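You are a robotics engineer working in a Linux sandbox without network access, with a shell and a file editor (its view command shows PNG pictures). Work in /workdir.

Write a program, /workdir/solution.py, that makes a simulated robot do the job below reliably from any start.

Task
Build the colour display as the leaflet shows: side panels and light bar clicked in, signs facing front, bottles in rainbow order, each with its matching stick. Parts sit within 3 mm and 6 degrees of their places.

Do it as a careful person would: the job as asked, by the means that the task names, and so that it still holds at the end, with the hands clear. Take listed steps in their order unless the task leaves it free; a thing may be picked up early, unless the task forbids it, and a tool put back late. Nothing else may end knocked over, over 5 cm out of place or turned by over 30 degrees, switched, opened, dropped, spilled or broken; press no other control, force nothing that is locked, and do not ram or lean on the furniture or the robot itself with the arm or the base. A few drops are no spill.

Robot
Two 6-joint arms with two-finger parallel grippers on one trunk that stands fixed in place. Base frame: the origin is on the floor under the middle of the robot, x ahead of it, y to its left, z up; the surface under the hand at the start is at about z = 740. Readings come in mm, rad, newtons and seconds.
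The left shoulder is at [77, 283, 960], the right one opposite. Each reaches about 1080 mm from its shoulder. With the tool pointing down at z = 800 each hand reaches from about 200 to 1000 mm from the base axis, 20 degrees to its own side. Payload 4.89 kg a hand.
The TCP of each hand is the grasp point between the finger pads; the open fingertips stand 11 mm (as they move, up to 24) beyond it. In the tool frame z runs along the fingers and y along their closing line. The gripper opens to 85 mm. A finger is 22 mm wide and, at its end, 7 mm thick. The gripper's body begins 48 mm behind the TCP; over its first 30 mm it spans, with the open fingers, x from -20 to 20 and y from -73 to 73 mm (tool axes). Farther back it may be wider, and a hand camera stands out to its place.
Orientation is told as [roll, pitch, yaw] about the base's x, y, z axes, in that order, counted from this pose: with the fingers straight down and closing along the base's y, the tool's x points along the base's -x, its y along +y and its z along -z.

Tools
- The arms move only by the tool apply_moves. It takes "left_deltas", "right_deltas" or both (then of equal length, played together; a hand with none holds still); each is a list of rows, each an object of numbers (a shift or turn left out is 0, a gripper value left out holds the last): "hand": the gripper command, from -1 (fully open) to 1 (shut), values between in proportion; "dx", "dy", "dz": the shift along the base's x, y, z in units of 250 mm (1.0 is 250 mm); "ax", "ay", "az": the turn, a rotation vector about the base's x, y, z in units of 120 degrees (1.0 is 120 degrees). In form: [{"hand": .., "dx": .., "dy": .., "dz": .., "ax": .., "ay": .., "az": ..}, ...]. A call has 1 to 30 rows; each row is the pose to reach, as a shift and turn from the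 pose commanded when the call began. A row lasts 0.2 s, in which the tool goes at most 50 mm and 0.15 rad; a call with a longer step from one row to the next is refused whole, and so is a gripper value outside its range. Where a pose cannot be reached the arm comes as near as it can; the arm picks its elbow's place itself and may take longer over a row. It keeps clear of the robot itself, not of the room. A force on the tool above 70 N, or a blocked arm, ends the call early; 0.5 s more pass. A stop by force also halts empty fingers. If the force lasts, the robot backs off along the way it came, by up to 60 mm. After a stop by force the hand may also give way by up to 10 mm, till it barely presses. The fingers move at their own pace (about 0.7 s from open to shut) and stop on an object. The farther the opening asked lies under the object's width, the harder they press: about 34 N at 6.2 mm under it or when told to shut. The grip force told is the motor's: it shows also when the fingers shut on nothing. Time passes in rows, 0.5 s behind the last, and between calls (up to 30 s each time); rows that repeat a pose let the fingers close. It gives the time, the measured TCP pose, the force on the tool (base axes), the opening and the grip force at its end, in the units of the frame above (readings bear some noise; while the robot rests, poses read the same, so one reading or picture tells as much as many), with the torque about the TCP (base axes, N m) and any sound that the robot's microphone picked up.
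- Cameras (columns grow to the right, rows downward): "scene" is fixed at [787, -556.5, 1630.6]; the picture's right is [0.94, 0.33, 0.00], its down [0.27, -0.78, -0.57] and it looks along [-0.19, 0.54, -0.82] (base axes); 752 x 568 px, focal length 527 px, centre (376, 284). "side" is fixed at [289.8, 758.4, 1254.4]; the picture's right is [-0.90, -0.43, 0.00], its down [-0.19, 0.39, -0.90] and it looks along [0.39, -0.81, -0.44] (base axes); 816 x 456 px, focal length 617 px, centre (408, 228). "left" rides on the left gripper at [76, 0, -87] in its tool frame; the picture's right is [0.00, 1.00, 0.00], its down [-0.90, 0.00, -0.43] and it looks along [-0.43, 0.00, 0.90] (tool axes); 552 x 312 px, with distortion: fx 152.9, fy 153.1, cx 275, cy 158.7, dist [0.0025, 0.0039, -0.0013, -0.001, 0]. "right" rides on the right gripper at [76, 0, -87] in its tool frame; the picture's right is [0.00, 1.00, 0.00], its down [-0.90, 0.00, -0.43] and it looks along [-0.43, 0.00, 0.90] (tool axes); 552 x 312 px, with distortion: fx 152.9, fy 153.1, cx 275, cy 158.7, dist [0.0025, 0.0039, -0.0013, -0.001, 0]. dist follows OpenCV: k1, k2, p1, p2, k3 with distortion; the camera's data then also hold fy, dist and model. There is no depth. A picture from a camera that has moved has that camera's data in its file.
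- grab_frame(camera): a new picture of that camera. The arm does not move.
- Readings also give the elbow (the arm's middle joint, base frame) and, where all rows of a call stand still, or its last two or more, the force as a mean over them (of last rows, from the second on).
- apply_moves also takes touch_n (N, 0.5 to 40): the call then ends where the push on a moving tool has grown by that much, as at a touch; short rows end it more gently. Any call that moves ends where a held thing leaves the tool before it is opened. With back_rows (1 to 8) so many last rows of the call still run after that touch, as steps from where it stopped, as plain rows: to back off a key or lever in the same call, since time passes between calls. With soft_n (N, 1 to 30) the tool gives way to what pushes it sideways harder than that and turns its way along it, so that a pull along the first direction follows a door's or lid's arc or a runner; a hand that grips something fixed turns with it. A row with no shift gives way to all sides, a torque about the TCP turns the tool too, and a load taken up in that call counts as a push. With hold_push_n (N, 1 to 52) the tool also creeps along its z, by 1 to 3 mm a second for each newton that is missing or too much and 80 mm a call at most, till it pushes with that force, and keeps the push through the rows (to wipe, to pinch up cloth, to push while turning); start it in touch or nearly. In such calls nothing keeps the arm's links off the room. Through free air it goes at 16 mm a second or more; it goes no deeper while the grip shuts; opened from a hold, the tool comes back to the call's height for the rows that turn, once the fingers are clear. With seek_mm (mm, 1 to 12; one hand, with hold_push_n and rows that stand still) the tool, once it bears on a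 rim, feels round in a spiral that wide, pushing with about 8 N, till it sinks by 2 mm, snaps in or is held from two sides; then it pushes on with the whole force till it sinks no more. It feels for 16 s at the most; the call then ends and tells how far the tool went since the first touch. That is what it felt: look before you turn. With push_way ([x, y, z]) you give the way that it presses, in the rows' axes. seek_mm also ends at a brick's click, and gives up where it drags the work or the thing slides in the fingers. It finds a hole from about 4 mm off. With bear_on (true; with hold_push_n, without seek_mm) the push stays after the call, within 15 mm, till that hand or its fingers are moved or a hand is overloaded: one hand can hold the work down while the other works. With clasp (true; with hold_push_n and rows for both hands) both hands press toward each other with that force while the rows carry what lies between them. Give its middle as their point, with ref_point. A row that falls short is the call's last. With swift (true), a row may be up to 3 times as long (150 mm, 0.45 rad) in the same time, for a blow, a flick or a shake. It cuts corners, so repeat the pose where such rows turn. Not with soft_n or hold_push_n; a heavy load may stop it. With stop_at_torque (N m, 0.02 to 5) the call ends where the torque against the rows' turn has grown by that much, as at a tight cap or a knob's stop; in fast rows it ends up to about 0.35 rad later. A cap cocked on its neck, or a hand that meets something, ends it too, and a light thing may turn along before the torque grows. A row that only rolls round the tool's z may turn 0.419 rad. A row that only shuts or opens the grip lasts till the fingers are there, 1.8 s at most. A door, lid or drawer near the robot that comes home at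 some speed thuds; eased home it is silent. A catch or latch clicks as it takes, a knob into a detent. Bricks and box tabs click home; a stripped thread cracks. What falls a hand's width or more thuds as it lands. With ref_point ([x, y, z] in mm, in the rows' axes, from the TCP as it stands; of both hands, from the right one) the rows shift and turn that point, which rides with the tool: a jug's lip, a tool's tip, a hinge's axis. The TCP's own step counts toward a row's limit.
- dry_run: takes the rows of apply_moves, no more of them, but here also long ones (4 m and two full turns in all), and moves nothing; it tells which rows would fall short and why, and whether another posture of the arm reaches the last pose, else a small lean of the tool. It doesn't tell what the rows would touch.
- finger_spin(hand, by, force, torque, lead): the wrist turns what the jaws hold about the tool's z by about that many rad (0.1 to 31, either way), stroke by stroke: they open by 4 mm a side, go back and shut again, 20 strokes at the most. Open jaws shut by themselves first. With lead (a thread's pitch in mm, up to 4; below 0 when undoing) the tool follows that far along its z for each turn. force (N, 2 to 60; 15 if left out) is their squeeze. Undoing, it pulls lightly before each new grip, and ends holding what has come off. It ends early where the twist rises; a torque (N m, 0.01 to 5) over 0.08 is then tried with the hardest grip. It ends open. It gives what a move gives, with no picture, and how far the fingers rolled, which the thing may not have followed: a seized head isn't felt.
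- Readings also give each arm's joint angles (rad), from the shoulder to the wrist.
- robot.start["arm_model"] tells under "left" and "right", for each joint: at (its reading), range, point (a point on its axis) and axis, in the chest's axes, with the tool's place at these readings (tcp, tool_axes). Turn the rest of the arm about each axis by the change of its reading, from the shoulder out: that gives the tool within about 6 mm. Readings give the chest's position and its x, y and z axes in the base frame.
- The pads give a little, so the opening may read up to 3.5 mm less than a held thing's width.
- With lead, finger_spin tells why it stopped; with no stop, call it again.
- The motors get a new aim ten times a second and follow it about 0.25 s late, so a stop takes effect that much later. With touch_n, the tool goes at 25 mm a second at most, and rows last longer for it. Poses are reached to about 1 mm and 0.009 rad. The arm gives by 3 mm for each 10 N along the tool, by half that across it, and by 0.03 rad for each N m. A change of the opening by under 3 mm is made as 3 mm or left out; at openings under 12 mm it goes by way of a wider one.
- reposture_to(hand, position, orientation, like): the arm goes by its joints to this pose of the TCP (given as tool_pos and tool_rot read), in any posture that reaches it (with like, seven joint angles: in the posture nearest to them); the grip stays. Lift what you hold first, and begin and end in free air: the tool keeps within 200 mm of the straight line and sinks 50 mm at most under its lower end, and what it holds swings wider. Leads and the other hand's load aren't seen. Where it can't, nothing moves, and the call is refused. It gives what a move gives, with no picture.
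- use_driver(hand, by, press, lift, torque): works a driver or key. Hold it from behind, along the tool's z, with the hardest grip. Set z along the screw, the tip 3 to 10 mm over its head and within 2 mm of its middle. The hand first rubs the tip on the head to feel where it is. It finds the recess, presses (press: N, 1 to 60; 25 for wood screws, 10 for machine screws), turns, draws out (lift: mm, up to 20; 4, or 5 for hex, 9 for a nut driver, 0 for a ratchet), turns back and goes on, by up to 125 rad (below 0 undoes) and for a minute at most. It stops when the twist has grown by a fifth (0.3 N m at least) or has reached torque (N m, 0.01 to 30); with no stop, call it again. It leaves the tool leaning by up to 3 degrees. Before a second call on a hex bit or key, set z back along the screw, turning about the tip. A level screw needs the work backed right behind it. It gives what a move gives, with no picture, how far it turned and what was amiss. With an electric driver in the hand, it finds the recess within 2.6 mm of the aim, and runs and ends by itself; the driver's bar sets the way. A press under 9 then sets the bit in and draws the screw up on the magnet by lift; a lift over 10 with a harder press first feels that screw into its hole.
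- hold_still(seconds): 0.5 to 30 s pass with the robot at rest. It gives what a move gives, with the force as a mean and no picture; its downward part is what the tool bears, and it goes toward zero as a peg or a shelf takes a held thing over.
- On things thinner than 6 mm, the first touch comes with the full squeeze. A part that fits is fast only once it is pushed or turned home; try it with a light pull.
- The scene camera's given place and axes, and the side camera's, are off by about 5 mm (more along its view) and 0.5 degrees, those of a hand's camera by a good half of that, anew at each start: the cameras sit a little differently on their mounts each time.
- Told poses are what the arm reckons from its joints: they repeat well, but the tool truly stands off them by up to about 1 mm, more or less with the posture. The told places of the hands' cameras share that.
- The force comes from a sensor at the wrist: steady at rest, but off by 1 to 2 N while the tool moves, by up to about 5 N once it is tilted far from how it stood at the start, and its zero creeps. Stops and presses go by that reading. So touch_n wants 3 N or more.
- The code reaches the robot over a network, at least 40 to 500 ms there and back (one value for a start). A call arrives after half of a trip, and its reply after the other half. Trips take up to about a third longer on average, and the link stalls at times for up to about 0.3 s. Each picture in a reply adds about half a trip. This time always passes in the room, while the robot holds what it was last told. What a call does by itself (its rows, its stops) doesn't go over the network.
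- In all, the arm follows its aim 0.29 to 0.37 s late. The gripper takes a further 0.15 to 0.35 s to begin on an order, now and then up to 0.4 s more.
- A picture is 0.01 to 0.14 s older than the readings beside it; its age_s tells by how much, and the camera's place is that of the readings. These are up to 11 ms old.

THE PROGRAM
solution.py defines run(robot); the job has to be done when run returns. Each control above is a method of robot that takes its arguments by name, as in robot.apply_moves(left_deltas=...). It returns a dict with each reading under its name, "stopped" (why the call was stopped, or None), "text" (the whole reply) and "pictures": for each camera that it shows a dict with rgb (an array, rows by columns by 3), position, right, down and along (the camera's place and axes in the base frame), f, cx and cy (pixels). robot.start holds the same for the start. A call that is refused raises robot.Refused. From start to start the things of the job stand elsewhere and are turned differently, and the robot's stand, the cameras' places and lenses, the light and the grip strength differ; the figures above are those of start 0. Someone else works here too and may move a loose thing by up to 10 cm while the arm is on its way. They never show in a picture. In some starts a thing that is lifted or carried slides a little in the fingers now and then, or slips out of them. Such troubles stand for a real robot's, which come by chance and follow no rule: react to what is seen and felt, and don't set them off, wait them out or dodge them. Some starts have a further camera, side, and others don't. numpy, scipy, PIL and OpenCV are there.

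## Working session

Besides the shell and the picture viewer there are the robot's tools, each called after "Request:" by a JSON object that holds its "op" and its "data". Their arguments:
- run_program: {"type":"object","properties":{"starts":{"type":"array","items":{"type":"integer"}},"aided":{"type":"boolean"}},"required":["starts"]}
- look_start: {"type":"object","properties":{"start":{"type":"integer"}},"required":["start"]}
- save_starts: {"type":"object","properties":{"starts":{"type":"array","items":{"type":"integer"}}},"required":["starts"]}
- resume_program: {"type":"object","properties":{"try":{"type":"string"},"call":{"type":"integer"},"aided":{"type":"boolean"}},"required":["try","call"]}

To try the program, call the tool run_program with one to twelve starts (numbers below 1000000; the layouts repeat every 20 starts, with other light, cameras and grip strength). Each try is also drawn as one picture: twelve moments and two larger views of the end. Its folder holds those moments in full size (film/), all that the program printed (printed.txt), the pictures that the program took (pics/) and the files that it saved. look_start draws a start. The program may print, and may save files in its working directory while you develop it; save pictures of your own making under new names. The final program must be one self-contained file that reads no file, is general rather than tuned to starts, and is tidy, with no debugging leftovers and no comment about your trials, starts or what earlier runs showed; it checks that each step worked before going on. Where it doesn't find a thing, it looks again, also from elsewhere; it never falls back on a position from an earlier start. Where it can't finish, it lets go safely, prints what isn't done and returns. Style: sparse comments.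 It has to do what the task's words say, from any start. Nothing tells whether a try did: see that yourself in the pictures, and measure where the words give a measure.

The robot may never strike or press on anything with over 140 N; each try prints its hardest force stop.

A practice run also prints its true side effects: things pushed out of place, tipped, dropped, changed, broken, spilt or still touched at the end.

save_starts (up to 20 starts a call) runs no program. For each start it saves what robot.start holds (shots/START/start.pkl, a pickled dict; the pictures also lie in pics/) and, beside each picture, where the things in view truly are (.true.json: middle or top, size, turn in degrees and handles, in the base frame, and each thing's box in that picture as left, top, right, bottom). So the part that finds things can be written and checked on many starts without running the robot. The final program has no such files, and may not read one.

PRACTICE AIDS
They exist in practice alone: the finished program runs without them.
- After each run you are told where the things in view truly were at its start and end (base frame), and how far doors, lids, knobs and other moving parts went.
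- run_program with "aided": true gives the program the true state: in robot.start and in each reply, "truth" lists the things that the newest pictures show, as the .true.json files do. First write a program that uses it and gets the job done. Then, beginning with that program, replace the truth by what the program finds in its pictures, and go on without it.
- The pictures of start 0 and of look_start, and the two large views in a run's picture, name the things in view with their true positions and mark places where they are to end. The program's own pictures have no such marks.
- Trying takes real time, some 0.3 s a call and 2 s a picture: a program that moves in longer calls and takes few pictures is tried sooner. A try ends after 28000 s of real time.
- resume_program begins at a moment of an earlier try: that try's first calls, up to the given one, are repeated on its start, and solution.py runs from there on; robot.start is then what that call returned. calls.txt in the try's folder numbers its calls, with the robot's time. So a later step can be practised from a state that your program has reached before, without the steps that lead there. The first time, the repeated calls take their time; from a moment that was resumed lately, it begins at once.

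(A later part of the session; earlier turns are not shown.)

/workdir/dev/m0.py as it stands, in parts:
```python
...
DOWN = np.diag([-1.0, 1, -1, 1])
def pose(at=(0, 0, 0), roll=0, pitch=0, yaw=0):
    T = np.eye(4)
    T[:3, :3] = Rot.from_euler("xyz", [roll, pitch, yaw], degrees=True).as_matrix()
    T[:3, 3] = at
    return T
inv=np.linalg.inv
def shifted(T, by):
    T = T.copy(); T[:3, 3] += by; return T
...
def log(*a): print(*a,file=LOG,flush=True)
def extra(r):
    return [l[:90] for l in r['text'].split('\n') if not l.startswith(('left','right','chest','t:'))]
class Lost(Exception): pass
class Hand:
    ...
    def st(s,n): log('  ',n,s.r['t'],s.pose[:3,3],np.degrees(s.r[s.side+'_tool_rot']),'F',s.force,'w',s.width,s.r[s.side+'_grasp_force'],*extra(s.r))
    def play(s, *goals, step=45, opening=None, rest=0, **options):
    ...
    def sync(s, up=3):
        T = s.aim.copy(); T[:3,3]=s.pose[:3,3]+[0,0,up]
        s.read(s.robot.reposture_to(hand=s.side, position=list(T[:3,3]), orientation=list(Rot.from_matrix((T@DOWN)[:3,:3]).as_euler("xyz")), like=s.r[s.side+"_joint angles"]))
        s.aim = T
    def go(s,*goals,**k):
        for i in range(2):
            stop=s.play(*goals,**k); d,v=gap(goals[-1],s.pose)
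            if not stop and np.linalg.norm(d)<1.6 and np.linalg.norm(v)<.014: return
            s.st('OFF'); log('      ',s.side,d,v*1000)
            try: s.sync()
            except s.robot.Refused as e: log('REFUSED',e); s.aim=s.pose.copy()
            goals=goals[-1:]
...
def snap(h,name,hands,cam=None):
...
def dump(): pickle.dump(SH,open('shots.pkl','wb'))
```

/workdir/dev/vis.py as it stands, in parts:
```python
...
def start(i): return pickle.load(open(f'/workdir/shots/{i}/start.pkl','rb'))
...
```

View /workdir/v/a.png

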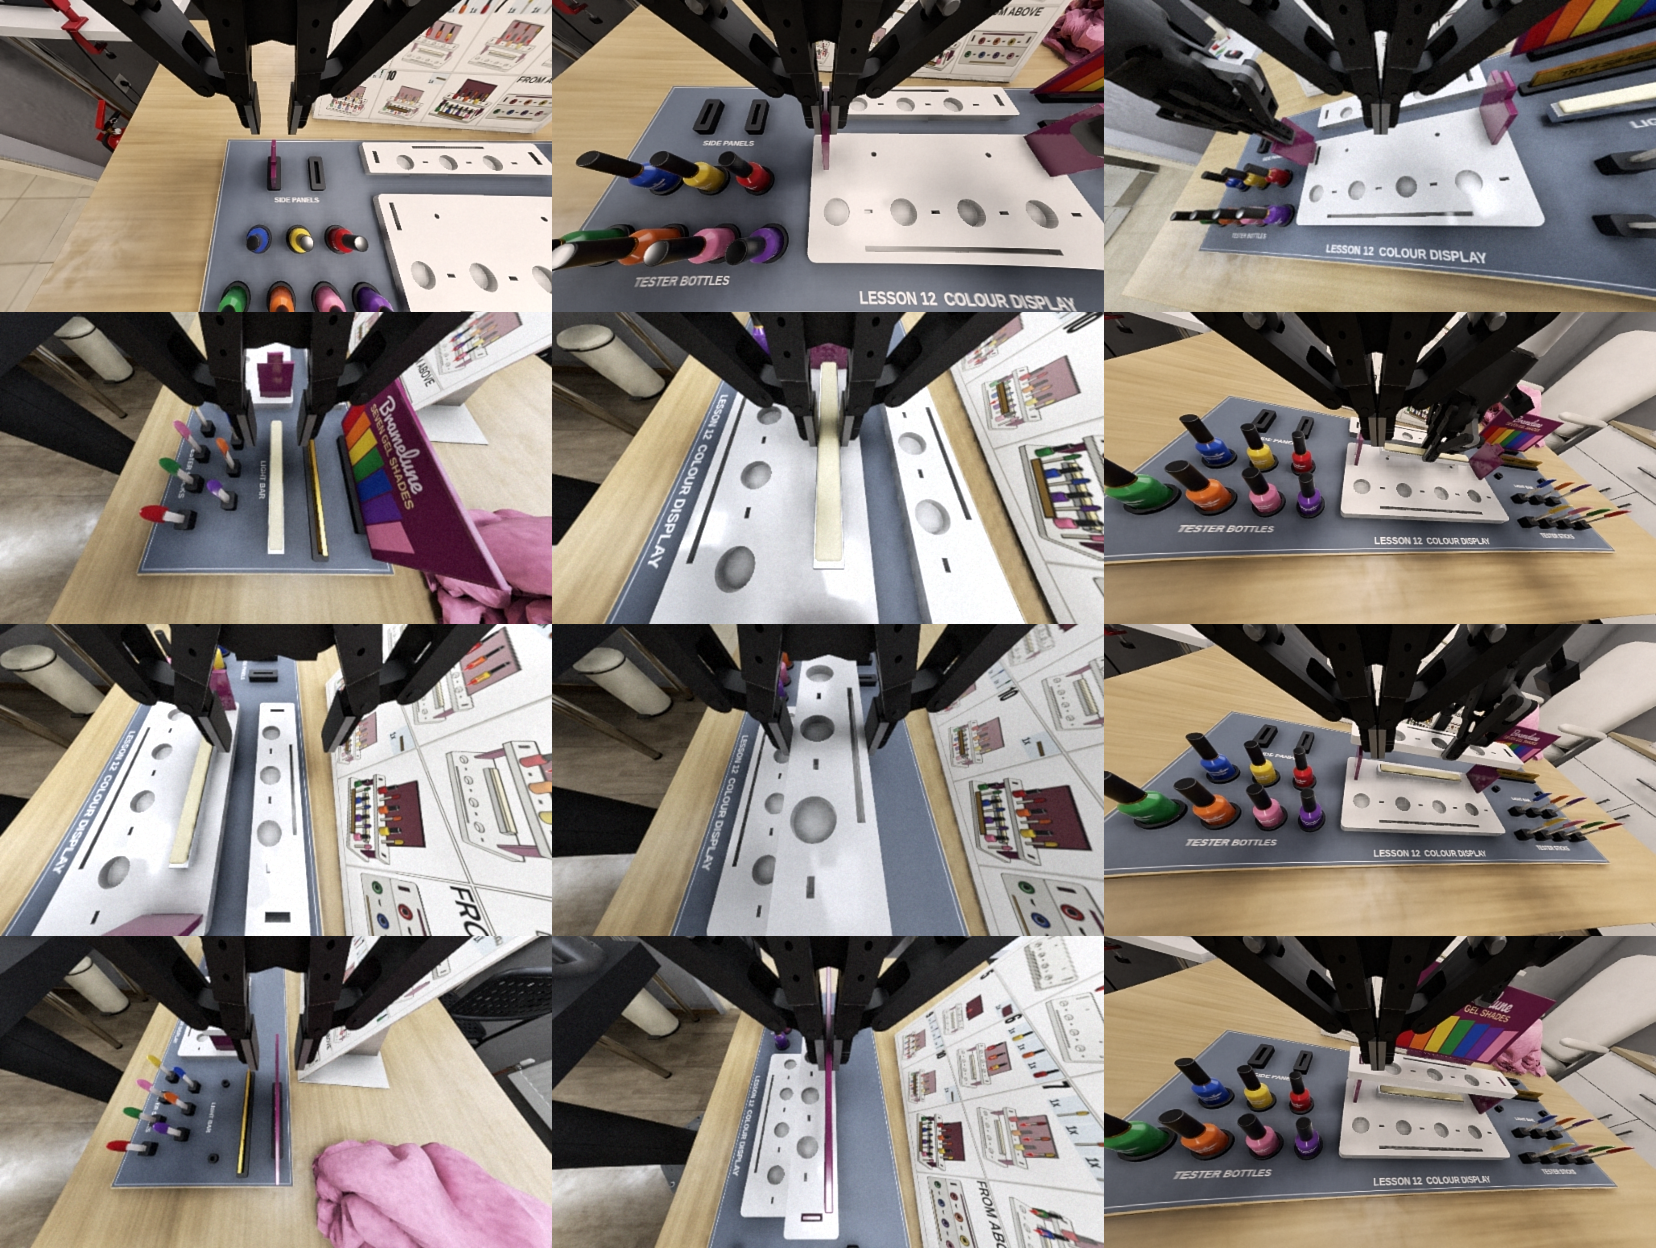

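View /workdir/v/b.png

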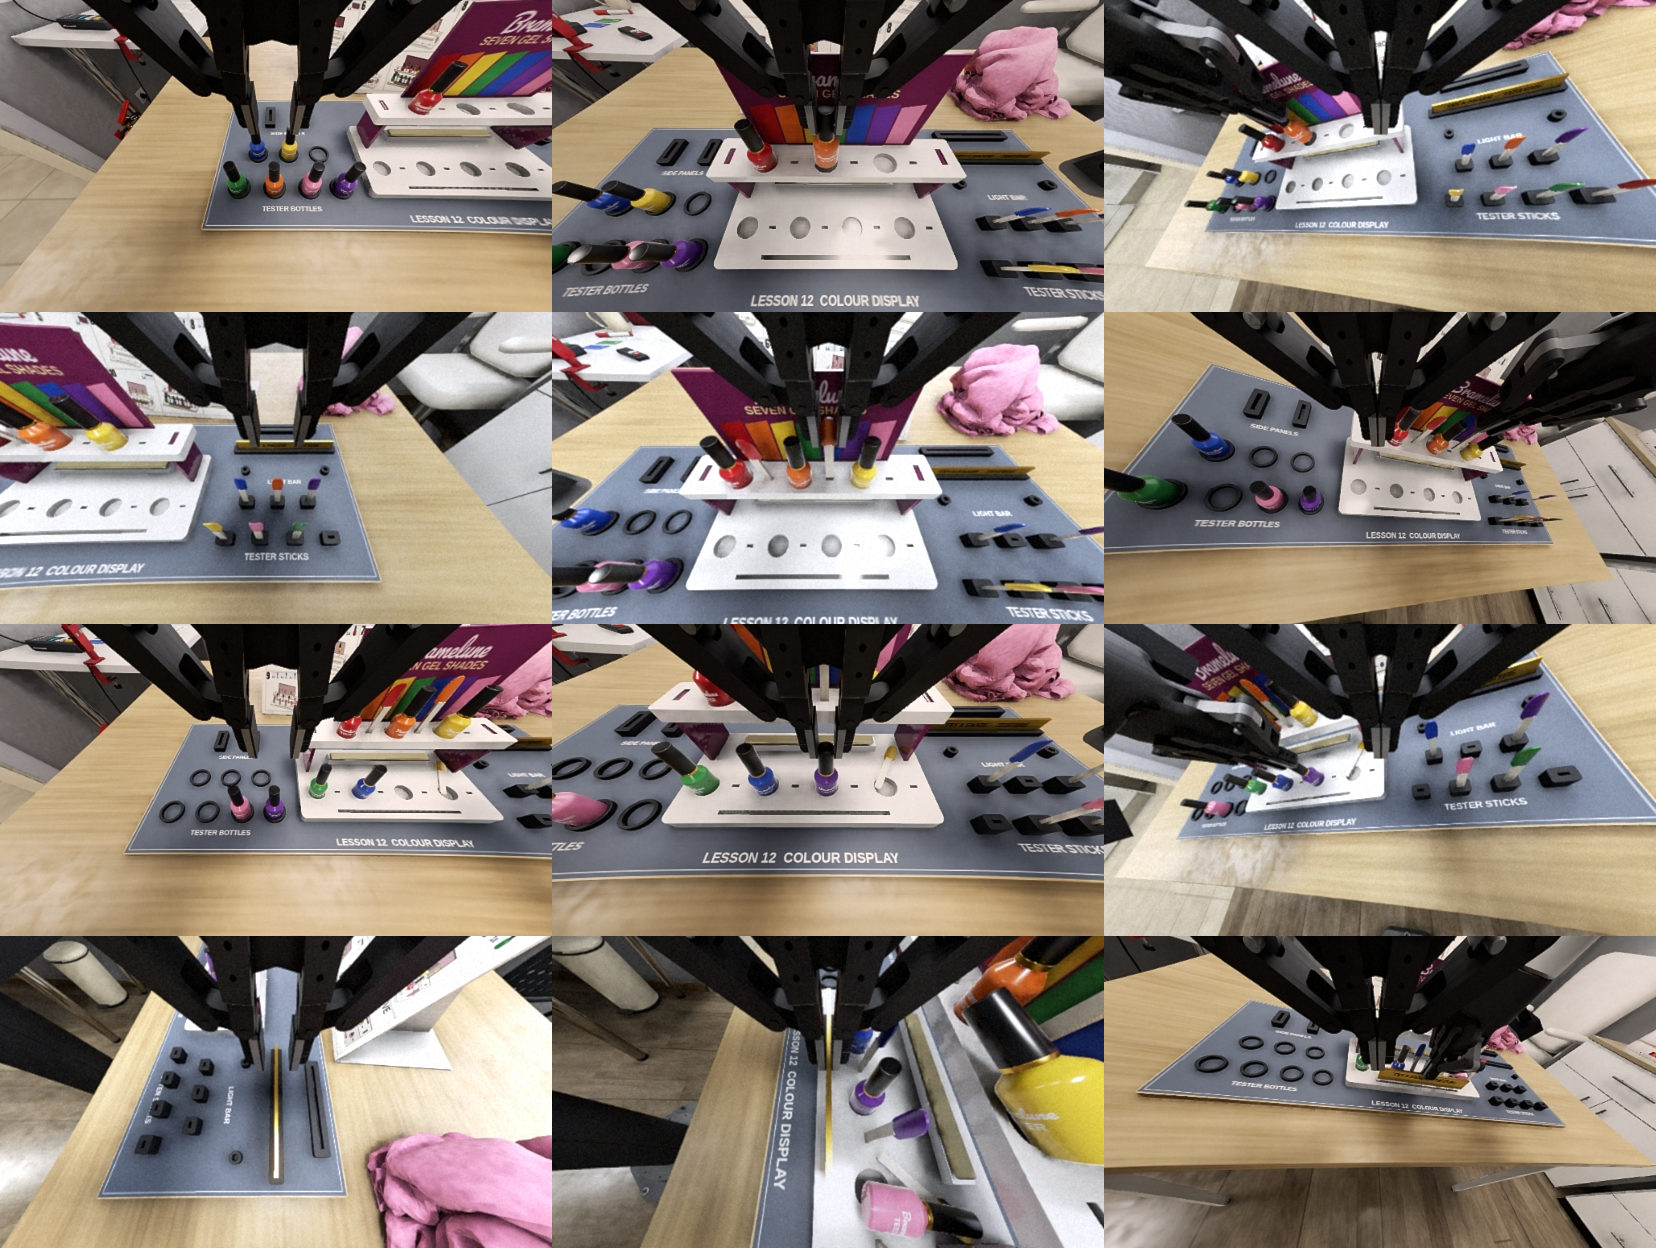

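```bash
cd /workdir/dev; cat > e3.py <<'E'
def run(robot):
  try:
    L=Hand(robot,'left'); R=Hand(robot,'right'); HH=(L,R)
    for t in robot.start['truth']: TR[t['name']]=t
    h=TR['header sign']['centre']
    B=pose([h[0]-148.2,h[1]+278.45,765]); log(B[:3,3])
    UP=np.array([0,0,1.])
    for a in HH: a.aim=pose()@DOWN; a.sync()
    def at(T,z): T=T.copy(); T[2,3]=z; return T
    def travel(a,T,z,**k):
        z=max(z,T[2,3]); a.go(at(a.aim,max(z,a.aim[2,3])),at(T,z),at(T,z),T,**k)
    def park(a): travel(a,B@pose([-110,a.sign*380,190])@DOWN,950)
    def tr(a,tn):
        for t in a.r.get('truth',[]):
            if t['name']!=tn and t['name'] in TR and np.linalg.norm(np.subtract(t['centre'],TR[t['name']]['centre']))>6: log('   MOVED',t['name'],np.subtract(t['centre'],TR[t['name']]['centre']),t['yaw'],t['tilt'],a.r['t'])
            TR[t['name']]=t
        if tn not in [t['name'] for t in a.r.get('truth',[])]: snap(a,'x',HH)
        return TR[tn]
    def inhand(a,tn,G,mid,tag):
        t=tr(a,tn); d=(inv(a.pose@inv(G))@np.r_[t['centre'],1])[:3]-UP*mid
        log('   SLID' if np.linalg.norm(d)>2.2 else '   in',tag,tn,d,t['yaw'],t['tilt'],a.r['t'],a.width,*extra(a.r))
    jobs=[('header sign',R,None,pose([0,0,115],yaw=90),30,10,58)]
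    for c in('red','orange','yellow','green'): jobs.append((c+' tester bottle',L,None,pose([-2,0,70],pitch=-10),28,9,35))
    SRC=dict(red=(-66,-333),purple=(-16,-310),blue=(-16,-218),green=(-66,-287))
    for c,y in zip(SRC,(84,14,-56,-126)): jobs.append((c+' tester stick',R,(-26,y,-9),pose([-1,0,79],pitch=-10),28,9,39.5))
    n=int(h[0]+h[1])//50
    for tn,a,dst,G,wo,depth,mid in jobs:
      try:
        G=G@DOWN; log(tn,a.r['t'])
        P=pose(np.array(TR[tn]['centre'])-UP*mid)
        if tn=='red tester stick': park(L)
        travel(a,shifted(P@G,UP*85),930,opening=wo)
        P=pose(np.array(tr(a,tn)['centre'])-UP*mid)
        if dst: P=B@pose([*SRC[tn.split()[0]],-16])@pose([-1.3,0,0])
        a.go(P@G,step=30); a.play(opening=0); a.st('grip')
        if a.width<2: raise Lost()
        a.holding=True; inhand(a,tn,G,mid,'grip')
        a.go(shifted(a.aim,UP*20),step=8); inhand(a,tn,G,mid,'20')
        a.go(shifted(a.aim,UP*80)); inhand(a,tn,G,mid,'100')
        if not dst:
            a.go(shifted(a.aim,[0,a.sign*100,0])); inhand(a,tn,G,mid,'out')
            goal=P@G
        else:
            n+=1; var=n%3; lean=(-2.7,-2.7,-2)[var]
            goal=B@pose(dst)@pose(pitch=lean)@G
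        a.go(shifted(goal,UP*100)); inhand(a,tn,G,mid,'over')
        a.go(shifted(goal,UP*14),rest=1); inhand(a,tn,G,mid,'hover')
        foot=inv(G)[:3,3]; goal=shifted(goal,(goal[:3,:3]-a.pose[:3,:3])@foot)
        if dst: snap(a,tn+'.own',HH); a.play(rest=2); F0=a.force.copy()
        for off in [(0,0),(.9,0),(-.9,0),(0,.9),(0,-.9),(1.8,0),(-1.8,0)]:
            g=shifted(goal,[*off,0])
            a.play(shifted(g,UP*12),shifted(g,UP*-6),step=2,touch_n=4); dz=a.pose[2,3]-goal[2,3]; log('   DZ',off,(a.pose[:3,3]-goal[:3,3]))
            if dz<5 or not dst: break
        if dst:
            if var==0: a.play(shifted(a.aim,[2,0,1]),step=.5,rest=2)
            else:
                a.play(shifted(a.aim,[.6,0,1]),rest=2)
                for i in range(6):
                    log('     F',a.pose[:3,3]-goal[:3,3],a.force-F0)
                    if (a.force-F0)[0]<-.9: break
                    a.play(shifted(a.aim,[.6,0,0]),rest=2)
            wall=(a.pose[:3,3]-goal[:3,3],a.force-F0,tr(a,tn)['tilt'])
        a.holding=False
        a.play(opening=a.width+10)
        a.play(shifted(a.aim,UP*60),step=20); a.aim[:3,:3]=goal[:3,:3]; a.sync()
        t=tr(a,tn)
        if dst: log('   RESULT',var,np.array(t['centre'])-(B@pose(dst))[:3,3]-UP*mid,t['tilt'],*wall)
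        else: log('   BACK',tn,t['tilt'])
      except Lost:
        t=tr(a,tn); print('lost',tn,a.r['t']); log('   LOST',tn,t); snap(a,tn+'.lost',HH); a.play(shifted(a.aim,UP*60)); a.aim=a.pose.copy(); a.sync()
  finally: dump()
E
cat m0.py e3.py > ../solution.py
```

```text
(no output)
```

Request:
{"op": "run_program", "data": {"starts": [0,1,3,5,7,8,10,11,12,14,15,16], "aided": true}}

```text
start 0: the program ran to its end; ended at 257 s after 130 calls; force stops 0; side effects: none; picture: runs/011_start0/film.png
truly, at the start (base frame, mm): upper display shelf middle [829.0, 0.0, 756.0], turned -90.0 degrees; header sign middle [845.0, -278.0, 809.0], turned -90.0 degrees; red tester bottle middle [707.0, 210.0, 784.0], turned -115.0 degrees; orange tester bottle middle [642.0, 290.0, 784.0], turned -78.0 degrees; yellow tester bottle middle [707.0, 265.0, 784.0], turned -91.0 degrees; red tester stick middle [630.0, -333.0, 788.0], turned -90.0 degrees; orange tester stick middle [680.0, -264.0, 788.0], turned -90.0 degrees; yellow tester stick middle [630.0, -195.0, 788.0], turned -90.0 degrees; green tester bottle middle [642.0, 345.0, 784.0], turned -104.0 degrees; blue tester bottle middle [707.0, 320.0, 784.0], turned -67.0 degrees; purple tester bottle middle [642.0, 185.0, 784.0], turned -80.0 degrees; pink tester bottle middle [642.0, 235.0, 784.0], turned -93.0 degrees; green tester stick middle [630.0, -287.0, 788.0], turned -90.0 degrees; blue tester stick middle [680.0, -218.0, 788.0], turned -90.0 degrees; purple tester stick middle [680.0, -310.0, 788.0], turned -90.0 degrees; pink tester stick middle [630.0, -241.0, 788.0], turned -90.0 degrees
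truly, at the end (base frame, mm): upper display shelf middle [829.0, 0.0, 756.0], turned -90.0 degrees; header sign middle [852.0, -278.0, 809.0], turned -90.0 degrees; red tester bottle middle [707.0, 210.0, 784.0], turned -115.0 degrees; orange tester bottle middle [642.0, 290.0, 784.0], turned -78.0 degrees; yellow tester bottle middle [708.0, 265.0, 784.0], turned -91.0 degrees; red tester stick middle [673.0, 84.0, 795.0], turned -90.0 degrees; orange tester stick middle [680.0, -264.0, 788.0], turned -90.0 degrees; yellow tester stick middle [630.0, -195.0, 788.0], turned -90.0 degrees; green tester bottle middle [642.0, 345.0, 784.0], turned -104.0 degrees; blue tester bottle middle [707.0, 320.0, 784.0], turned -67.0 degrees; purple tester bottle middle [642.0, 185.0, 784.0], turned -80.0 degrees; pink tester bottle middle [642.0, 235.0, 784.0], turned -93.0 degrees; green tester stick middle [673.0, -126.0, 795.0], turned -90.0 degrees; blue tester stick middle [675.0, -56.0, 795.0], turned -90.0 degrees; purple tester stick middle [668.0, 15.0, 795.0], turned -90.0 degrees; pink tester stick middle [630.0, -241.0, 788.0], turned -90.0 degrees
lost header sign 14.9

start 1: the program ran to its end; ended at 188 s after 129 calls; force stops 0; side effects: none; picture: runs/011_start1/film.png
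truly, at the start (base frame, mm): upper display shelf middle [829.0, -50.0, 756.0], turned -90.0 degrees; header sign middle [845.0, -328.0, 809.0], turned -90.0 degrees; red tester bottle middle [707.0, 160.0, 784.0], turned -115.0 degrees; orange tester bottle middle [642.0, 240.0, 784.0], turned -78.0 degrees; yellow tester bottle middle [707.0, 215.0, 784.0], turned -91.0 degrees; red tester stick middle [630.0, -383.0, 788.0], turned -90.0 degrees; orange tester stick middle [680.0, -314.0, 788.0], turned -90.0 degrees; yellow tester stick middle [630.0, -245.0, 788.0], turned -90.0 degrees; green tester bottle middle [642.0, 295.0, 784.0], turned -104.0 degrees; blue tester bottle middle [707.0, 270.0, 784.0], turned -67.0 degrees; purple tester bottle middle [642.0, 135.0, 784.0], turned -80.0 degrees; pink tester bottle middle [642.0, 185.0, 784.0], turned -93.0 degrees; green tester stick middle [630.0, -337.0, 788.0], turned -90.0 degrees; blue tester stick middle [680.0, -268.0, 788.0], turned -90.0 degrees; purple tester stick middle [680.0, -360.0, 788.0], turned -90.0 degrees; pink tester stick middle [630.0, -291.0, 788.0], turned -90.0 degrees
truly, at the end (base frame, mm): upper display shelf middle [829.0, -50.0, 756.0], turned -90.0 degrees; header sign middle [845.0, -328.0, 809.0], turned -90.0 degrees; red tester bottle middle [707.0, 160.0, 784.0], turned -115.0 degrees; orange tester bottle middle [642.0, 240.0, 784.0], turned -78.0 degrees; yellow tester bottle middle [707.0, 215.0, 784.0], turned -91.0 degrees; red tester stick middle [673.0, 34.0, 795.0], turned -90.0 degrees; orange tester stick middle [680.0, -314.0, 788.0], turned -90.0 degrees; yellow tester stick middle [630.0, -245.0, 788.0], turned -90.0 degrees; green tester bottle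 middle [642.0, 294.0, 784.0], turned -104.0 degrees; blue tester bottle middle [707.0, 270.0, 784.0], turned -67.0 degrees; purple tester bottle middle [642.0, 135.0, 784.0], turned -80.0 degrees; pink tester bottle middle [642.0, 185.0, 784.0], turned -93.0 degrees; green tester stick middle [673.0, -176.0, 795.0], turned -90.0 degrees; blue tester stick middle [673.0, -106.0, 795.0], turned -90.0 degrees; purple tester stick middle [673.0, -36.0, 795.0], turned -90.0 degrees; pink tester stick middle [630.0, -291.0, 788.0], turned -90.0 degrees

start 3: the program ran to its end; ended at 184 s after 122 calls; force stops 0; side effects: none; picture: runs/011_start3/film.png
truly, at the start (base frame, mm): upper display shelf middle [779.0, -50.0, 756.0], turned -90.0 degrees; header sign middle [795.0, -328.0, 809.0], turned -90.0 degrees; red tester bottle middle [657.0, 160.0, 784.0], turned -115.0 degrees; orange tester bottle middle [592.0, 240.0, 784.0], turned -78.0 degrees; yellow tester bottle middle [657.0, 215.0, 784.0], turned -91.0 degrees; red tester stick middle [580.0, -383.0, 788.0], turned -90.0 degrees; orange tester stick middle [630.0, -314.0, 788.0], turned -90.0 degrees; yellow tester stick middle [580.0, -245.0, 788.0], turned -90.0 degrees; green tester bottle middle [592.0, 295.0, 784.0], turned -104.0 degrees; blue tester bottle middle [657.0, 270.0, 784.0], turned -67.0 degrees; purple tester bottle middle [592.0, 135.0, 784.0], turned -80.0 degrees; pink tester bottle middle [592.0, 185.0, 784.0], turned -93.0 degrees; green tester stick middle [580.0, -337.0, 788.0], turned -90.0 degrees; blue tester stick middle [630.0, -268.0, 788.0], turned -90.0 degrees; purple tester stick middle [630.0, -360.0, 788.0], turned -90.0 degrees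; pink tester stick middle [580.0, -291.0, 788.0], turned -90.0 degrees
truly, at the end (base frame, mm): upper display shelf middle [779.0, -50.0, 756.0], turned -90.0 degrees; header sign middle [795.0, -328.0, 809.0], turned -90.0 degrees; red tester bottle middle [658.0, 160.0, 784.0], turned -115.0 degrees; orange tester bottle middle [592.0, 240.0, 784.0], turned -78.0 degrees; yellow tester bottle middle [657.0, 215.0, 784.0], turned -91.0 degrees; red tester stick middle [618.0, 34.0, 795.0], turned -90.0 degrees; orange tester stick middle [630.0, -314.0, 788.0], turned -90.0 degrees; yellow tester stick middle [580.0, -245.0, 788.0], turned -90.0 degrees; green tester bottle middle [592.0, 295.0, 784.0], turned -104.0 degrees; blue tester bottle middle [657.0, 270.0, 784.0], turned -67.0 degrees; purple tester bottle middle [592.0, 135.0, 784.0], turned -80.0 degrees; pink tester bottle middle [592.0, 185.0, 784.0], turned -93.0 degrees; green tester stick middle [623.0, -176.0, 795.0], turned -90.0 degrees; blue tester stick middle [622.0, -106.0, 795.0], turned -90.0 degrees; purple tester stick middle [625.0, -36.0, 795.0], turned -90.0 degrees; pink tester stick middle [580.0, -291.0, 788.0], turned -90.0 degrees

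start 5: the program ran to its end; ended at 193 s after 124 calls; force stops 0; side effects: none; picture: runs/011_start5/film.png
truly, at the start (base frame, mm): upper display shelf middle [729.0, -50.0, 756.0], turned -90.0 degrees; header sign middle [745.0, -328.0, 809.0], turned -90.0 degrees; red tester bottle middle [607.0, 160.0, 784.0], turned -115.0 degrees; orange tester bottle middle [542.0, 240.0, 784.0], turned -78.0 degrees; yellow tester bottle middle [607.0, 215.0, 784.0], turned -91.0 degrees; red tester stick middle [530.0, -383.0, 788.0], turned -90.0 degrees; orange tester stick middle [580.0, -314.0, 788.0], turned -90.0 degrees; yellow tester stick middle [530.0, -245.0, 788.0], turned -90.0 degrees; green tester bottle middle [542.0, 295.0, 784.0], turned -104.0 degrees; blue tester bottle middle [607.0, 270.0, 784.0], turned -67.0 degrees; purple tester bottle middle [542.0, 135.0, 784.0], turned -80.0 degrees; pink tester bottle middle [542.0, 185.0, 784.0], turned -93.0 degrees; green tester stick middle [530.0, -337.0, 788.0], turned -90.0 degrees; blue tester stick middle [580.0, -268.0, 788.0], turned -90.0 degrees; purple tester stick middle [580.0, -360.0, 788.0], turned -90.0 degrees; pink tester stick middle [530.0, -291.0, 788.0], turned -90.0 degrees
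truly, at the end (base frame, mm): upper display shelf middle [729.0, -50.0, 756.0], turned -90.0 degrees; header sign middle [745.0, -328.0, 809.0], turned -90.0 degrees; red tester bottle middle [607.0, 160.0, 784.0], turned -115.0 degrees; orange tester bottle middle [542.0, 240.0, 784.0], turned -78.0 degrees; yellow tester bottle middle [607.0, 215.0, 784.0], turned -91.0 degrees; red tester stick middle [573.0, 34.0, 795.0], turned -90.0 degrees; orange tester stick middle [580.0, -314.0, 788.0], turned -90.0 degrees; yellow tester stick middle [530.0, -245.0, 788.0], turned -90.0 degrees; green tester bottle middle [542.0, 295.0, 784.0], turned -104.0 degrees; blue tester bottle middle [607.0, 270.0, 784.0], turned -67.0 degrees; purple tester bottle middle [542.0, 135.0, 784.0], turned -80.0 degrees; pink tester bottle middle [542.0, 185.0, 784.0], turned -93.0 degrees; green tester stick middle [573.0, -174.0, 796.0], turned -90.0 degrees; blue tester stick middle [572.0, -106.0, 795.0], turned -90.0 degrees; purple tester stick middle [573.0, -36.0, 795.0], turned -90.0 degrees; pink tester stick middle [530.0, -291.0, 788.0], turned -90.0 degrees

start 7: the program ran to its end; ended at 190 s after 123 calls; force stops 0; side effects: none; picture: runs/011_start7/film.png
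truly, at the start (base frame, mm): upper display shelf middle [779.0, 0.0, 756.0], turned -90.0 degrees; header sign middle [795.0, -278.0, 809.0], turned -90.0 degrees; red tester bottle middle [657.0, 210.0, 784.0], turned -115.0 degrees; orange tester bottle middle [592.0, 290.0, 784.0], turned -78.0 degrees; yellow tester bottle middle [657.0, 265.0, 784.0], turned -91.0 degrees; red tester stick middle [580.0, -333.0, 788.0], turned -90.0 degrees; orange tester stick middle [630.0, -264.0, 788.0], turned -90.0 degrees; yellow tester stick middle [580.0, -195.0, 788.0], turned -90.0 degrees; green tester bottle middle [592.0, 345.0, 784.0], turned -104.0 degrees; blue tester bottle middle [657.0, 320.0, 784.0], turned -67.0 degrees; purple tester bottle middle [592.0, 185.0, 784.0], turned -80.0 degrees; pink tester bottle middle [592.0, 235.0, 784.0], turned -93.0 degrees; green tester stick middle [580.0, -287.0, 788.0], turned -90.0 degrees; blue tester stick middle [630.0, -218.0, 788.0], turned -90.0 degrees; purple tester stick middle [630.0, -310.0, 788.0], turned -90.0 degrees; pink tester stick middle [580.0, -241.0, 788.0], turned -90.0 degrees
truly, at the end (base frame, mm): upper display shelf middle [779.0, 0.0, 756.0], turned -90.0 degrees; header sign middle [793.0, -278.0, 809.0], turned -90.0 degrees; red tester bottle middle [657.0, 210.0, 784.0], turned -115.0 degrees; orange tester bottle middle [592.0, 290.0, 784.0], turned -78.0 degrees; yellow tester bottle middle [657.0, 266.0, 784.0], turned -91.0 degrees; red tester stick middle [623.0, 84.0, 795.0], turned -90.0 degrees; orange tester stick middle [631.0, -264.0, 788.0], turned -90.0 degrees; yellow tester stick middle [580.0, -195.0, 788.0], turned -90.0 degrees; green tester bottle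 middle [592.0, 346.0, 784.0], turned -104.0 degrees; blue tester bottle middle [657.0, 320.0, 784.0], turned -67.0 degrees; purple tester bottle middle [592.0, 185.0, 784.0], turned -80.0 degrees; pink tester bottle middle [592.0, 235.0, 784.0], turned -93.0 degrees; green tester stick middle [622.0, -126.0, 795.0], turned -90.0 degrees; blue tester stick middle [618.0, -55.0, 795.0], turned -90.0 degrees; purple tester stick middle [623.0, 14.0, 795.0], turned -90.0 degrees; pink tester stick middle [581.0, -241.0, 788.0], turned -90.0 degrees

start 8: the program ran to its end; ended at 211 s after 125 calls; force stops 0; side effects: none; picture: runs/011_start8/film.png
truly, at the start (base frame, mm): upper display shelf middle [732.0, -65.0, 756.0], turned -93.0 degrees; header sign middle [745.0, -378.0, 809.0], turned -90.0 degrees; red tester bottle middle [607.0, 110.0, 784.0], turned -115.0 degrees; orange tester bottle middle [542.0, 190.0, 784.0], turned -78.0 degrees; yellow tester bottle middle [607.0, 165.0, 784.0], turned -91.0 degrees; red tester stick middle [531.0, -433.0, 788.0], turned -90.0 degrees; orange tester stick middle [580.0, -364.0, 788.0], turned -90.0 degrees; yellow tester stick middle [530.0, -295.0, 788.0], turned -90.0 degrees; green tester bottle middle [542.0, 245.0, 784.0], turned -104.0 degrees; blue tester bottle middle [607.0, 220.0, 784.0], turned -67.0 degrees; purple tester bottle middle [542.0, 85.0, 784.0], turned -80.0 degrees; pink tester bottle middle [542.0, 135.0, 784.0], turned -93.0 degrees; green tester stick middle [530.0, -387.0, 788.0], turned -90.0 degrees; blue tester stick middle [580.0, -318.0, 788.0], turned -90.0 degrees; purple tester stick middle [581.0, -410.0, 788.0], turned -90.0 degrees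; pink tester stick middle [530.0, -341.0, 788.0], turned -90.0 degrees
truly, at the end (base frame, mm): upper display shelf middle [732.0, -65.0, 756.0], turned -93.0 degrees; header sign middle [745.0, -377.0, 809.0], turned -90.0 degrees; red tester bottle middle [607.0, 110.0, 784.0], turned -115.0 degrees; orange tester bottle middle [541.0, 190.0, 784.0], turned -78.0 degrees; yellow tester bottle middle [607.0, 165.0, 784.0], turned -91.0 degrees; red tester stick middle [572.0, -16.0, 795.0], turned -90.0 degrees; orange tester stick middle [581.0, -364.0, 788.0], turned -90.0 degrees; yellow tester stick middle [531.0, -295.0, 788.0], turned -90.0 degrees; green tester bottle middle [542.0, 245.0, 784.0], turned -104.0 degrees; blue tester bottle middle [607.0, 220.0, 784.0], turned -67.0 degrees; purple tester bottle middle [542.0, 85.0, 784.0], turned -80.0 degrees; pink tester bottle middle [542.0, 135.0, 784.0], turned -93.0 degrees; green tester stick middle [572.0, -225.0, 795.0], turned -90.0 degrees; blue tester stick middle [573.0, -156.0, 795.0], turned -90.0 degrees; purple tester stick middle [568.0, -86.0, 795.0], turned -90.0 degrees; pink tester stick middle [531.0, -341.0, 788.0], turned -90.0 degrees

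start 10: the program ran to its end; ended at 184 s after 125 calls; force stops 0; side effects: none; picture: runs/011_start10/film.png
truly, at the start (base frame, mm): upper display shelf middle [729.0, -100.0, 756.0], turned -90.0 degrees; header sign middle [745.0, -378.0, 809.0], turned -90.0 degrees; red tester bottle middle [607.0, 110.0, 784.0], turned -115.0 degrees; orange tester bottle middle [542.0, 190.0, 784.0], turned -78.0 degrees; yellow tester bottle middle [607.0, 165.0, 784.0], turned -91.0 degrees; red tester stick middle [530.0, -433.0, 788.0], turned -90.0 degrees; orange tester stick middle [580.0, -364.0, 788.0], turned -90.0 degrees; yellow tester stick middle [530.0, -295.0, 788.0], turned -90.0 degrees; green tester bottle middle [542.0, 245.0, 784.0], turned -104.0 degrees; blue tester bottle middle [607.0, 220.0, 784.0], turned -67.0 degrees; purple tester bottle middle [542.0, 85.0, 784.0], turned -80.0 degrees; pink tester bottle middle [542.0, 135.0, 784.0], turned -93.0 degrees; green tester stick middle [530.0, -387.0, 788.0], turned -90.0 degrees; blue tester stick middle [580.0, -318.0, 788.0], turned -90.0 degrees; purple tester stick middle [580.0, -410.0, 788.0], turned -90.0 degrees; pink tester stick middle [530.0, -341.0, 788.0], turned -90.0 degrees
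truly, at the end (base frame, mm): upper display shelf middle [729.0, -100.0, 756.0], turned -90.0 degrees; header sign middle [745.0, -378.0, 809.0], turned -90.0 degrees; red tester bottle middle [607.0, 110.0, 784.0], turned -115.0 degrees; orange tester bottle middle [542.0, 190.0, 784.0], turned -78.0 degrees; yellow tester bottle middle [606.0, 165.0, 784.0], turned -91.0 degrees; red tester stick middle [573.0, -16.0, 795.0], turned -90.0 degrees; orange tester stick middle [580.0, -364.0, 788.0], turned -90.0 degrees; yellow tester stick middle [530.0, -295.0, 788.0], turned -90.0 degrees; green tester bottle middle [542.0, 245.0, 784.0], turned -104.0 degrees; blue tester bottle middle [607.0, 220.0, 784.0], turned -67.0 degrees; purple tester bottle middle [542.0, 85.0, 784.0], turned -80.0 degrees; pink tester bottle middle [542.0, 135.0, 784.0], turned -93.0 degrees; green tester stick middle [572.0, -226.0, 795.0], turned -90.0 degrees; blue tester stick middle [572.0, -156.0, 795.0], turned -90.0 degrees; purple tester stick middle [573.0, -86.0, 795.0], turned -90.0 degrees; pink tester stick middle [530.0, -341.0, 788.0], turned -90.0 degrees

start 11: the program ran to its end; ended at 222 s after 127 calls; force stops 0; side effects: none; picture: runs/011_start11/film.png
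truly, at the start (base frame, mm): upper display shelf middle [729.0, -100.0, 756.0], turned -90.0 degrees; header sign middle [745.0, -378.0, 809.0], turned -90.0 degrees; red tester bottle middle [607.0, 110.0, 784.0], turned -115.0 degrees; orange tester bottle middle [542.0, 190.0, 784.0], turned -78.0 degrees; yellow tester bottle middle [607.0, 165.0, 784.0], turned -91.0 degrees; red tester stick middle [531.0, -433.0, 788.0], turned -90.0 degrees; orange tester stick middle [580.0, -364.0, 788.0], turned -90.0 degrees; yellow tester stick middle [530.0, -295.0, 788.0], turned -90.0 degrees; green tester bottle middle [542.0, 245.0, 784.0], turned -104.0 degrees; blue tester bottle middle [607.0, 220.0, 784.0], turned -67.0 degrees; purple tester bottle middle [542.0, 85.0, 784.0], turned -80.0 degrees; pink tester bottle middle [542.0, 135.0, 784.0], turned -93.0 degrees; green tester stick middle [530.0, -387.0, 788.0], turned -90.0 degrees; blue tester stick middle [580.0, -318.0, 788.0], turned -90.0 degrees; purple tester stick middle [580.0, -410.0, 788.0], turned -90.0 degrees; pink tester stick middle [530.0, -341.0, 788.0], turned -90.0 degrees
truly, at the end (base frame, mm): upper display shelf middle [729.0, -100.0, 756.0], turned -90.0 degrees; header sign middle [745.0, -378.0, 809.0], turned -90.0 degrees; red tester bottle middle [607.0, 110.0, 784.0], turned -115.0 degrees; orange tester bottle middle [542.0, 190.0, 784.0], turned -78.0 degrees; yellow tester bottle middle [607.0, 165.0, 784.0], turned -91.0 degrees; red tester stick middle [572.0, -16.0, 795.0], turned -90.0 degrees; orange tester stick middle [581.0, -364.0, 788.0], turned -90.0 degrees; yellow tester stick middle [531.0, -295.0, 788.0], turned -90.0 degrees; green tester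 bottle middle [542.0, 245.0, 784.0], turned -104.0 degrees; blue tester bottle middle [607.0, 220.0, 784.0], turned -67.0 degrees; purple tester bottle middle [542.0, 85.0, 784.0], turned -80.0 degrees; pink tester bottle middle [542.0, 135.0, 784.0], turned -93.0 degrees; green tester stick middle [573.0, -226.0, 795.0], turned -90.0 degrees; blue tester stick middle [573.0, -156.0, 795.0], turned -90.0 degrees; purple tester stick middle [572.0, -86.0, 795.0], turned -90.0 degrees; pink tester stick middle [531.0, -341.0, 788.0], turned -90.0 degrees

start 12: the program ran to its end; ended at 183 s after 123 calls; force stops 0; side effects: none; picture: runs/011_start12/film.png
truly, at the start (base frame, mm): upper display shelf middle [829.0, -100.0, 756.0], turned -90.0 degrees; header sign middle [845.0, -378.0, 809.0], turned -90.0 degrees; red tester bottle middle [707.0, 110.0, 784.0], turned -115.0 degrees; orange tester bottle middle [642.0, 190.0, 784.0], turned -78.0 degrees; yellow tester bottle middle [707.0, 165.0, 784.0], turned -91.0 degrees; red tester stick middle [630.0, -433.0, 788.0], turned -90.0 degrees; orange tester stick middle [680.0, -364.0, 788.0], turned -90.0 degrees; yellow tester stick middle [630.0, -295.0, 788.0], turned -90.0 degrees; green tester bottle middle [642.0, 245.0, 784.0], turned -104.0 degrees; blue tester bottle middle [707.0, 220.0, 784.0], turned -67.0 degrees; purple tester bottle middle [642.0, 85.0, 784.0], turned -80.0 degrees; pink tester bottle middle [642.0, 135.0, 784.0], turned -93.0 degrees; green tester stick middle [630.0, -387.0, 788.0], turned -90.0 degrees; blue tester stick middle [680.0, -318.0, 788.0], turned -90.0 degrees; purple tester stick middle [680.0, -410.0, 788.0], turned -90.0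 degrees; pink tester stick middle [630.0, -341.0, 788.0], turned -90.0 degrees
truly, at the end (base frame, mm): upper display shelf middle [829.0, -100.0, 756.0], turned -90.0 degrees; header sign middle [845.0, -377.0, 809.0], turned -90.0 degrees; red tester bottle middle [707.0, 110.0, 784.0], turned -115.0 degrees; orange tester bottle middle [642.0, 190.0, 784.0], turned -78.0 degrees; yellow tester bottle middle [707.0, 165.0, 784.0], turned -91.0 degrees; red tester stick middle [668.0, -16.0, 795.0], turned -90.0 degrees; orange tester stick middle [680.0, -364.0, 788.0], turned -90.0 degrees; yellow tester stick middle [630.0, -295.0, 788.0], turned -90.0 degrees; green tester bottle middle [641.0, 245.0, 784.0], turned -103.0 degrees; blue tester bottle middle [707.0, 220.0, 784.0], turned -67.0 degrees; purple tester bottle middle [642.0, 85.0, 784.0], turned -80.0 degrees; pink tester bottle middle [642.0, 135.0, 784.0], turned -93.0 degrees; green tester stick middle [672.0, -226.0, 795.0], turned -90.0 degrees; blue tester stick middle [672.0, -156.0, 795.0], turned -90.0 degrees; purple tester stick middle [668.0, -86.0, 795.0], turned -90.0 degrees; pink tester stick middle [630.0, -341.0, 788.0], turned -90.0 degrees

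start 14: the program ran to its end; ended at 202 s after 123 calls; force stops 0; side effects: none; picture: runs/011_start14/film.png
truly, at the start (base frame, mm): upper display shelf middle [779.0, -100.0, 756.0], turned -90.0 degrees; header sign middle [795.0, -378.0, 809.0], turned -90.0 degrees; red tester bottle middle [657.0, 110.0, 784.0], turned -115.0 degrees; orange tester bottle middle [592.0, 190.0, 784.0], turned -78.0 degrees; yellow tester bottle middle [657.0, 165.0, 784.0], turned -91.0 degrees; red tester stick middle [580.0, -433.0, 788.0], turned -90.0 degrees; orange tester stick middle [630.0, -364.0, 788.0], turned -90.0 degrees; yellow tester stick middle [580.0, -295.0, 788.0], turned -90.0 degrees; green tester bottle middle [592.0, 245.0, 784.0], turned -104.0 degrees; blue tester bottle middle [657.0, 220.0, 784.0], turned -67.0 degrees; purple tester bottle middle [592.0, 85.0, 784.0], turned -80.0 degrees; pink tester bottle middle [592.0, 135.0, 784.0], turned -93.0 degrees; green tester stick middle [580.0, -387.0, 788.0], turned -90.0 degrees; blue tester stick middle [630.0, -318.0, 788.0], turned -90.0 degrees; purple tester stick middle [630.0, -410.0, 788.0], turned -90.0 degrees; pink tester stick middle [580.0, -341.0, 788.0], turned -90.0 degrees
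truly, at the end (base frame, mm): upper display shelf middle [779.0, -100.0, 756.0], turned -90.0 degrees; header sign middle [802.0, -378.0, 809.0], turned -90.0 degrees; red tester bottle middle [657.0, 110.0, 784.0], turned -115.0 degrees; orange tester bottle middle [592.0, 190.0, 784.0], turned -78.0 degrees; yellow tester bottle middle [657.0, 165.0, 784.0], turned -91.0 degrees; red tester stick middle [618.0, -16.0, 795.0], turned -90.0 degrees; orange tester stick middle [630.0, -364.0, 788.0], turned -90.0 degrees; yellow tester stick middle [580.0, -295.0, 788.0], turned -90.0 degrees; green tester bottle middle [592.0, 245.0, 784.0], turned -104.0 degrees; blue tester bottle middle [657.0, 220.0, 784.0], turned -67.0 degrees; purple tester bottle middle [592.0, 85.0, 784.0], turned -80.0 degrees; pink tester bottle middle [592.0, 135.0, 784.0], turned -93.0 degrees; green tester stick middle [625.0, -226.0, 795.0], turned -90.0 degrees; blue tester stick middle [618.0, -156.0, 795.0], turned -90.0 degrees; purple tester stick middle [622.0, -86.0, 795.0], turned -90.0 degrees; pink tester stick middle [580.0, -341.0, 788.0], turned -90.0 degrees

start 15: the program ran to its end; ended at 183 s after 125 calls; force stops 0; side effects: none; picture: runs/011_start15/film.png
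truly, at the start (base frame, mm): upper display shelf middle [779.0, 0.0, 756.0], turned -90.0 degrees; header sign middle [795.0, -278.0, 809.0], turned -90.0 degrees; red tester bottle middle [657.0, 210.0, 784.0], turned -115.0 degrees; orange tester bottle middle [592.0, 290.0, 784.0], turned -78.0 degrees; yellow tester bottle middle [657.0, 265.0, 784.0], turned -91.0 degrees; red tester stick middle [580.0, -333.0, 788.0], turned -90.0 degrees; orange tester stick middle [630.0, -264.0, 788.0], turned -90.0 degrees; yellow tester stick middle [580.0, -195.0, 788.0], turned -90.0 degrees; green tester bottle middle [592.0, 345.0, 784.0], turned -104.0 degrees; blue tester bottle middle [657.0, 320.0, 784.0], turned -67.0 degrees; purple tester bottle middle [592.0, 185.0, 784.0], turned -80.0 degrees; pink tester bottle middle [592.0, 235.0, 784.0], turned -93.0 degrees; green tester stick middle [580.0, -287.0, 788.0], turned -90.0 degrees; blue tester stick middle [630.0, -218.0, 788.0], turned -90.0 degrees; purple tester stick middle [630.0, -310.0, 788.0], turned -90.0 degrees; pink tester stick middle [580.0, -241.0, 788.0], turned -90.0 degrees
truly, at the end (base frame, mm): upper display shelf middle [779.0, 0.0, 756.0], turned -90.0 degrees; header sign middle [795.0, -278.0, 809.0], turned -90.0 degrees; red tester bottle middle [657.0, 210.0, 784.0], turned -115.0 degrees; orange tester bottle middle [592.0, 290.0, 784.0], turned -78.0 degrees; yellow tester bottle middle [657.0, 265.0, 784.0], turned -91.0 degrees; red tester stick middle [622.0, 84.0, 795.0], turned -90.0 degrees; orange tester stick middle [630.0, -264.0, 788.0], turned -90.0 degrees; yellow tester stick middle [580.0, -195.0, 788.0], turned -90.0 degrees; green tester bottle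 middle [593.0, 345.0, 784.0], turned -104.0 degrees; blue tester bottle middle [657.0, 320.0, 784.0], turned -67.0 degrees; purple tester bottle middle [592.0, 185.0, 784.0], turned -80.0 degrees; pink tester bottle middle [592.0, 235.0, 784.0], turned -93.0 degrees; green tester stick middle [622.0, -126.0, 795.0], turned -90.0 degrees; blue tester stick middle [618.0, -56.0, 795.0], turned -90.0 degrees; purple tester stick middle [623.0, 14.0, 795.0], turned -90.0 degrees; pink tester stick middle [580.0, -241.0, 788.0], turned -90.0 degrees

start 16: the program ran to its end; ended at 198 s after 128 calls; force stops 0; side effects: none; picture: runs/011_start16/film.png
truly, at the start (base frame, mm): upper display shelf middle [829.0, -50.0, 756.0], turned -90.0 degrees; header sign middle [845.0, -328.0, 809.0], turned -90.0 degrees; red tester bottle middle [707.0, 160.0, 784.0], turned -115.0 degrees; orange tester bottle middle [642.0, 240.0, 784.0], turned -78.0 degrees; yellow tester bottle middle [707.0, 215.0, 784.0], turned -91.0 degrees; red tester stick middle [630.0, -383.0, 788.0], turned -90.0 degrees; orange tester stick middle [680.0, -314.0, 788.0], turned -90.0 degrees; yellow tester stick middle [630.0, -245.0, 788.0], turned -90.0 degrees; green tester bottle middle [642.0, 295.0, 784.0], turned -104.0 degrees; blue tester bottle middle [707.0, 270.0, 784.0], turned -67.0 degrees; purple tester bottle middle [642.0, 135.0, 784.0], turned -80.0 degrees; pink tester bottle middle [642.0, 185.0, 784.0], turned -93.0 degrees; green tester stick middle [630.0, -337.0, 788.0], turned -90.0 degrees; blue tester stick middle [680.0, -268.0, 788.0], turned -90.0 degrees; purple tester stick middle [680.0, -360.0, 788.0], turned -90.0 degrees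; pink tester stick middle [630.0, -291.0, 788.0], turned -90.0 degrees
truly, at the end (base frame, mm): upper display shelf middle [829.0, -50.0, 756.0], turned -90.0 degrees; header sign middle [845.0, -327.0, 809.0], turned -90.0 degrees; red tester bottle middle [707.0, 160.0, 784.0], turned -115.0 degrees; orange tester bottle middle [643.0, 240.0, 784.0], turned -78.0 degrees; yellow tester bottle middle [707.0, 216.0, 784.0], turned -91.0 degrees; red tester stick middle [673.0, 34.0, 795.0], turned -90.0 degrees; orange tester stick middle [681.0, -314.0, 788.0], turned -90.0 degrees; yellow tester stick middle [631.0, -245.0, 788.0], turned -90.0 degrees; green tester bottle middle [642.0, 296.0, 784.0], turned -104.0 degrees; blue tester bottle middle [707.0, 270.0, 784.0], turned -67.0 degrees; purple tester bottle middle [642.0, 135.0, 784.0], turned -80.0 degrees; pink tester bottle middle [642.0, 185.0, 784.0], turned -93.0 degrees; green tester stick middle [673.0, -175.0, 795.0], turned -90.0 degrees; blue tester stick middle [673.0, -106.0, 795.0], turned -90.0 degrees; purple tester stick middle [673.0, -35.0, 795.0], turned -90.0 degrees; pink tester stick middle [631.0, -291.0, 788.0], turned -90.0 degrees
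```

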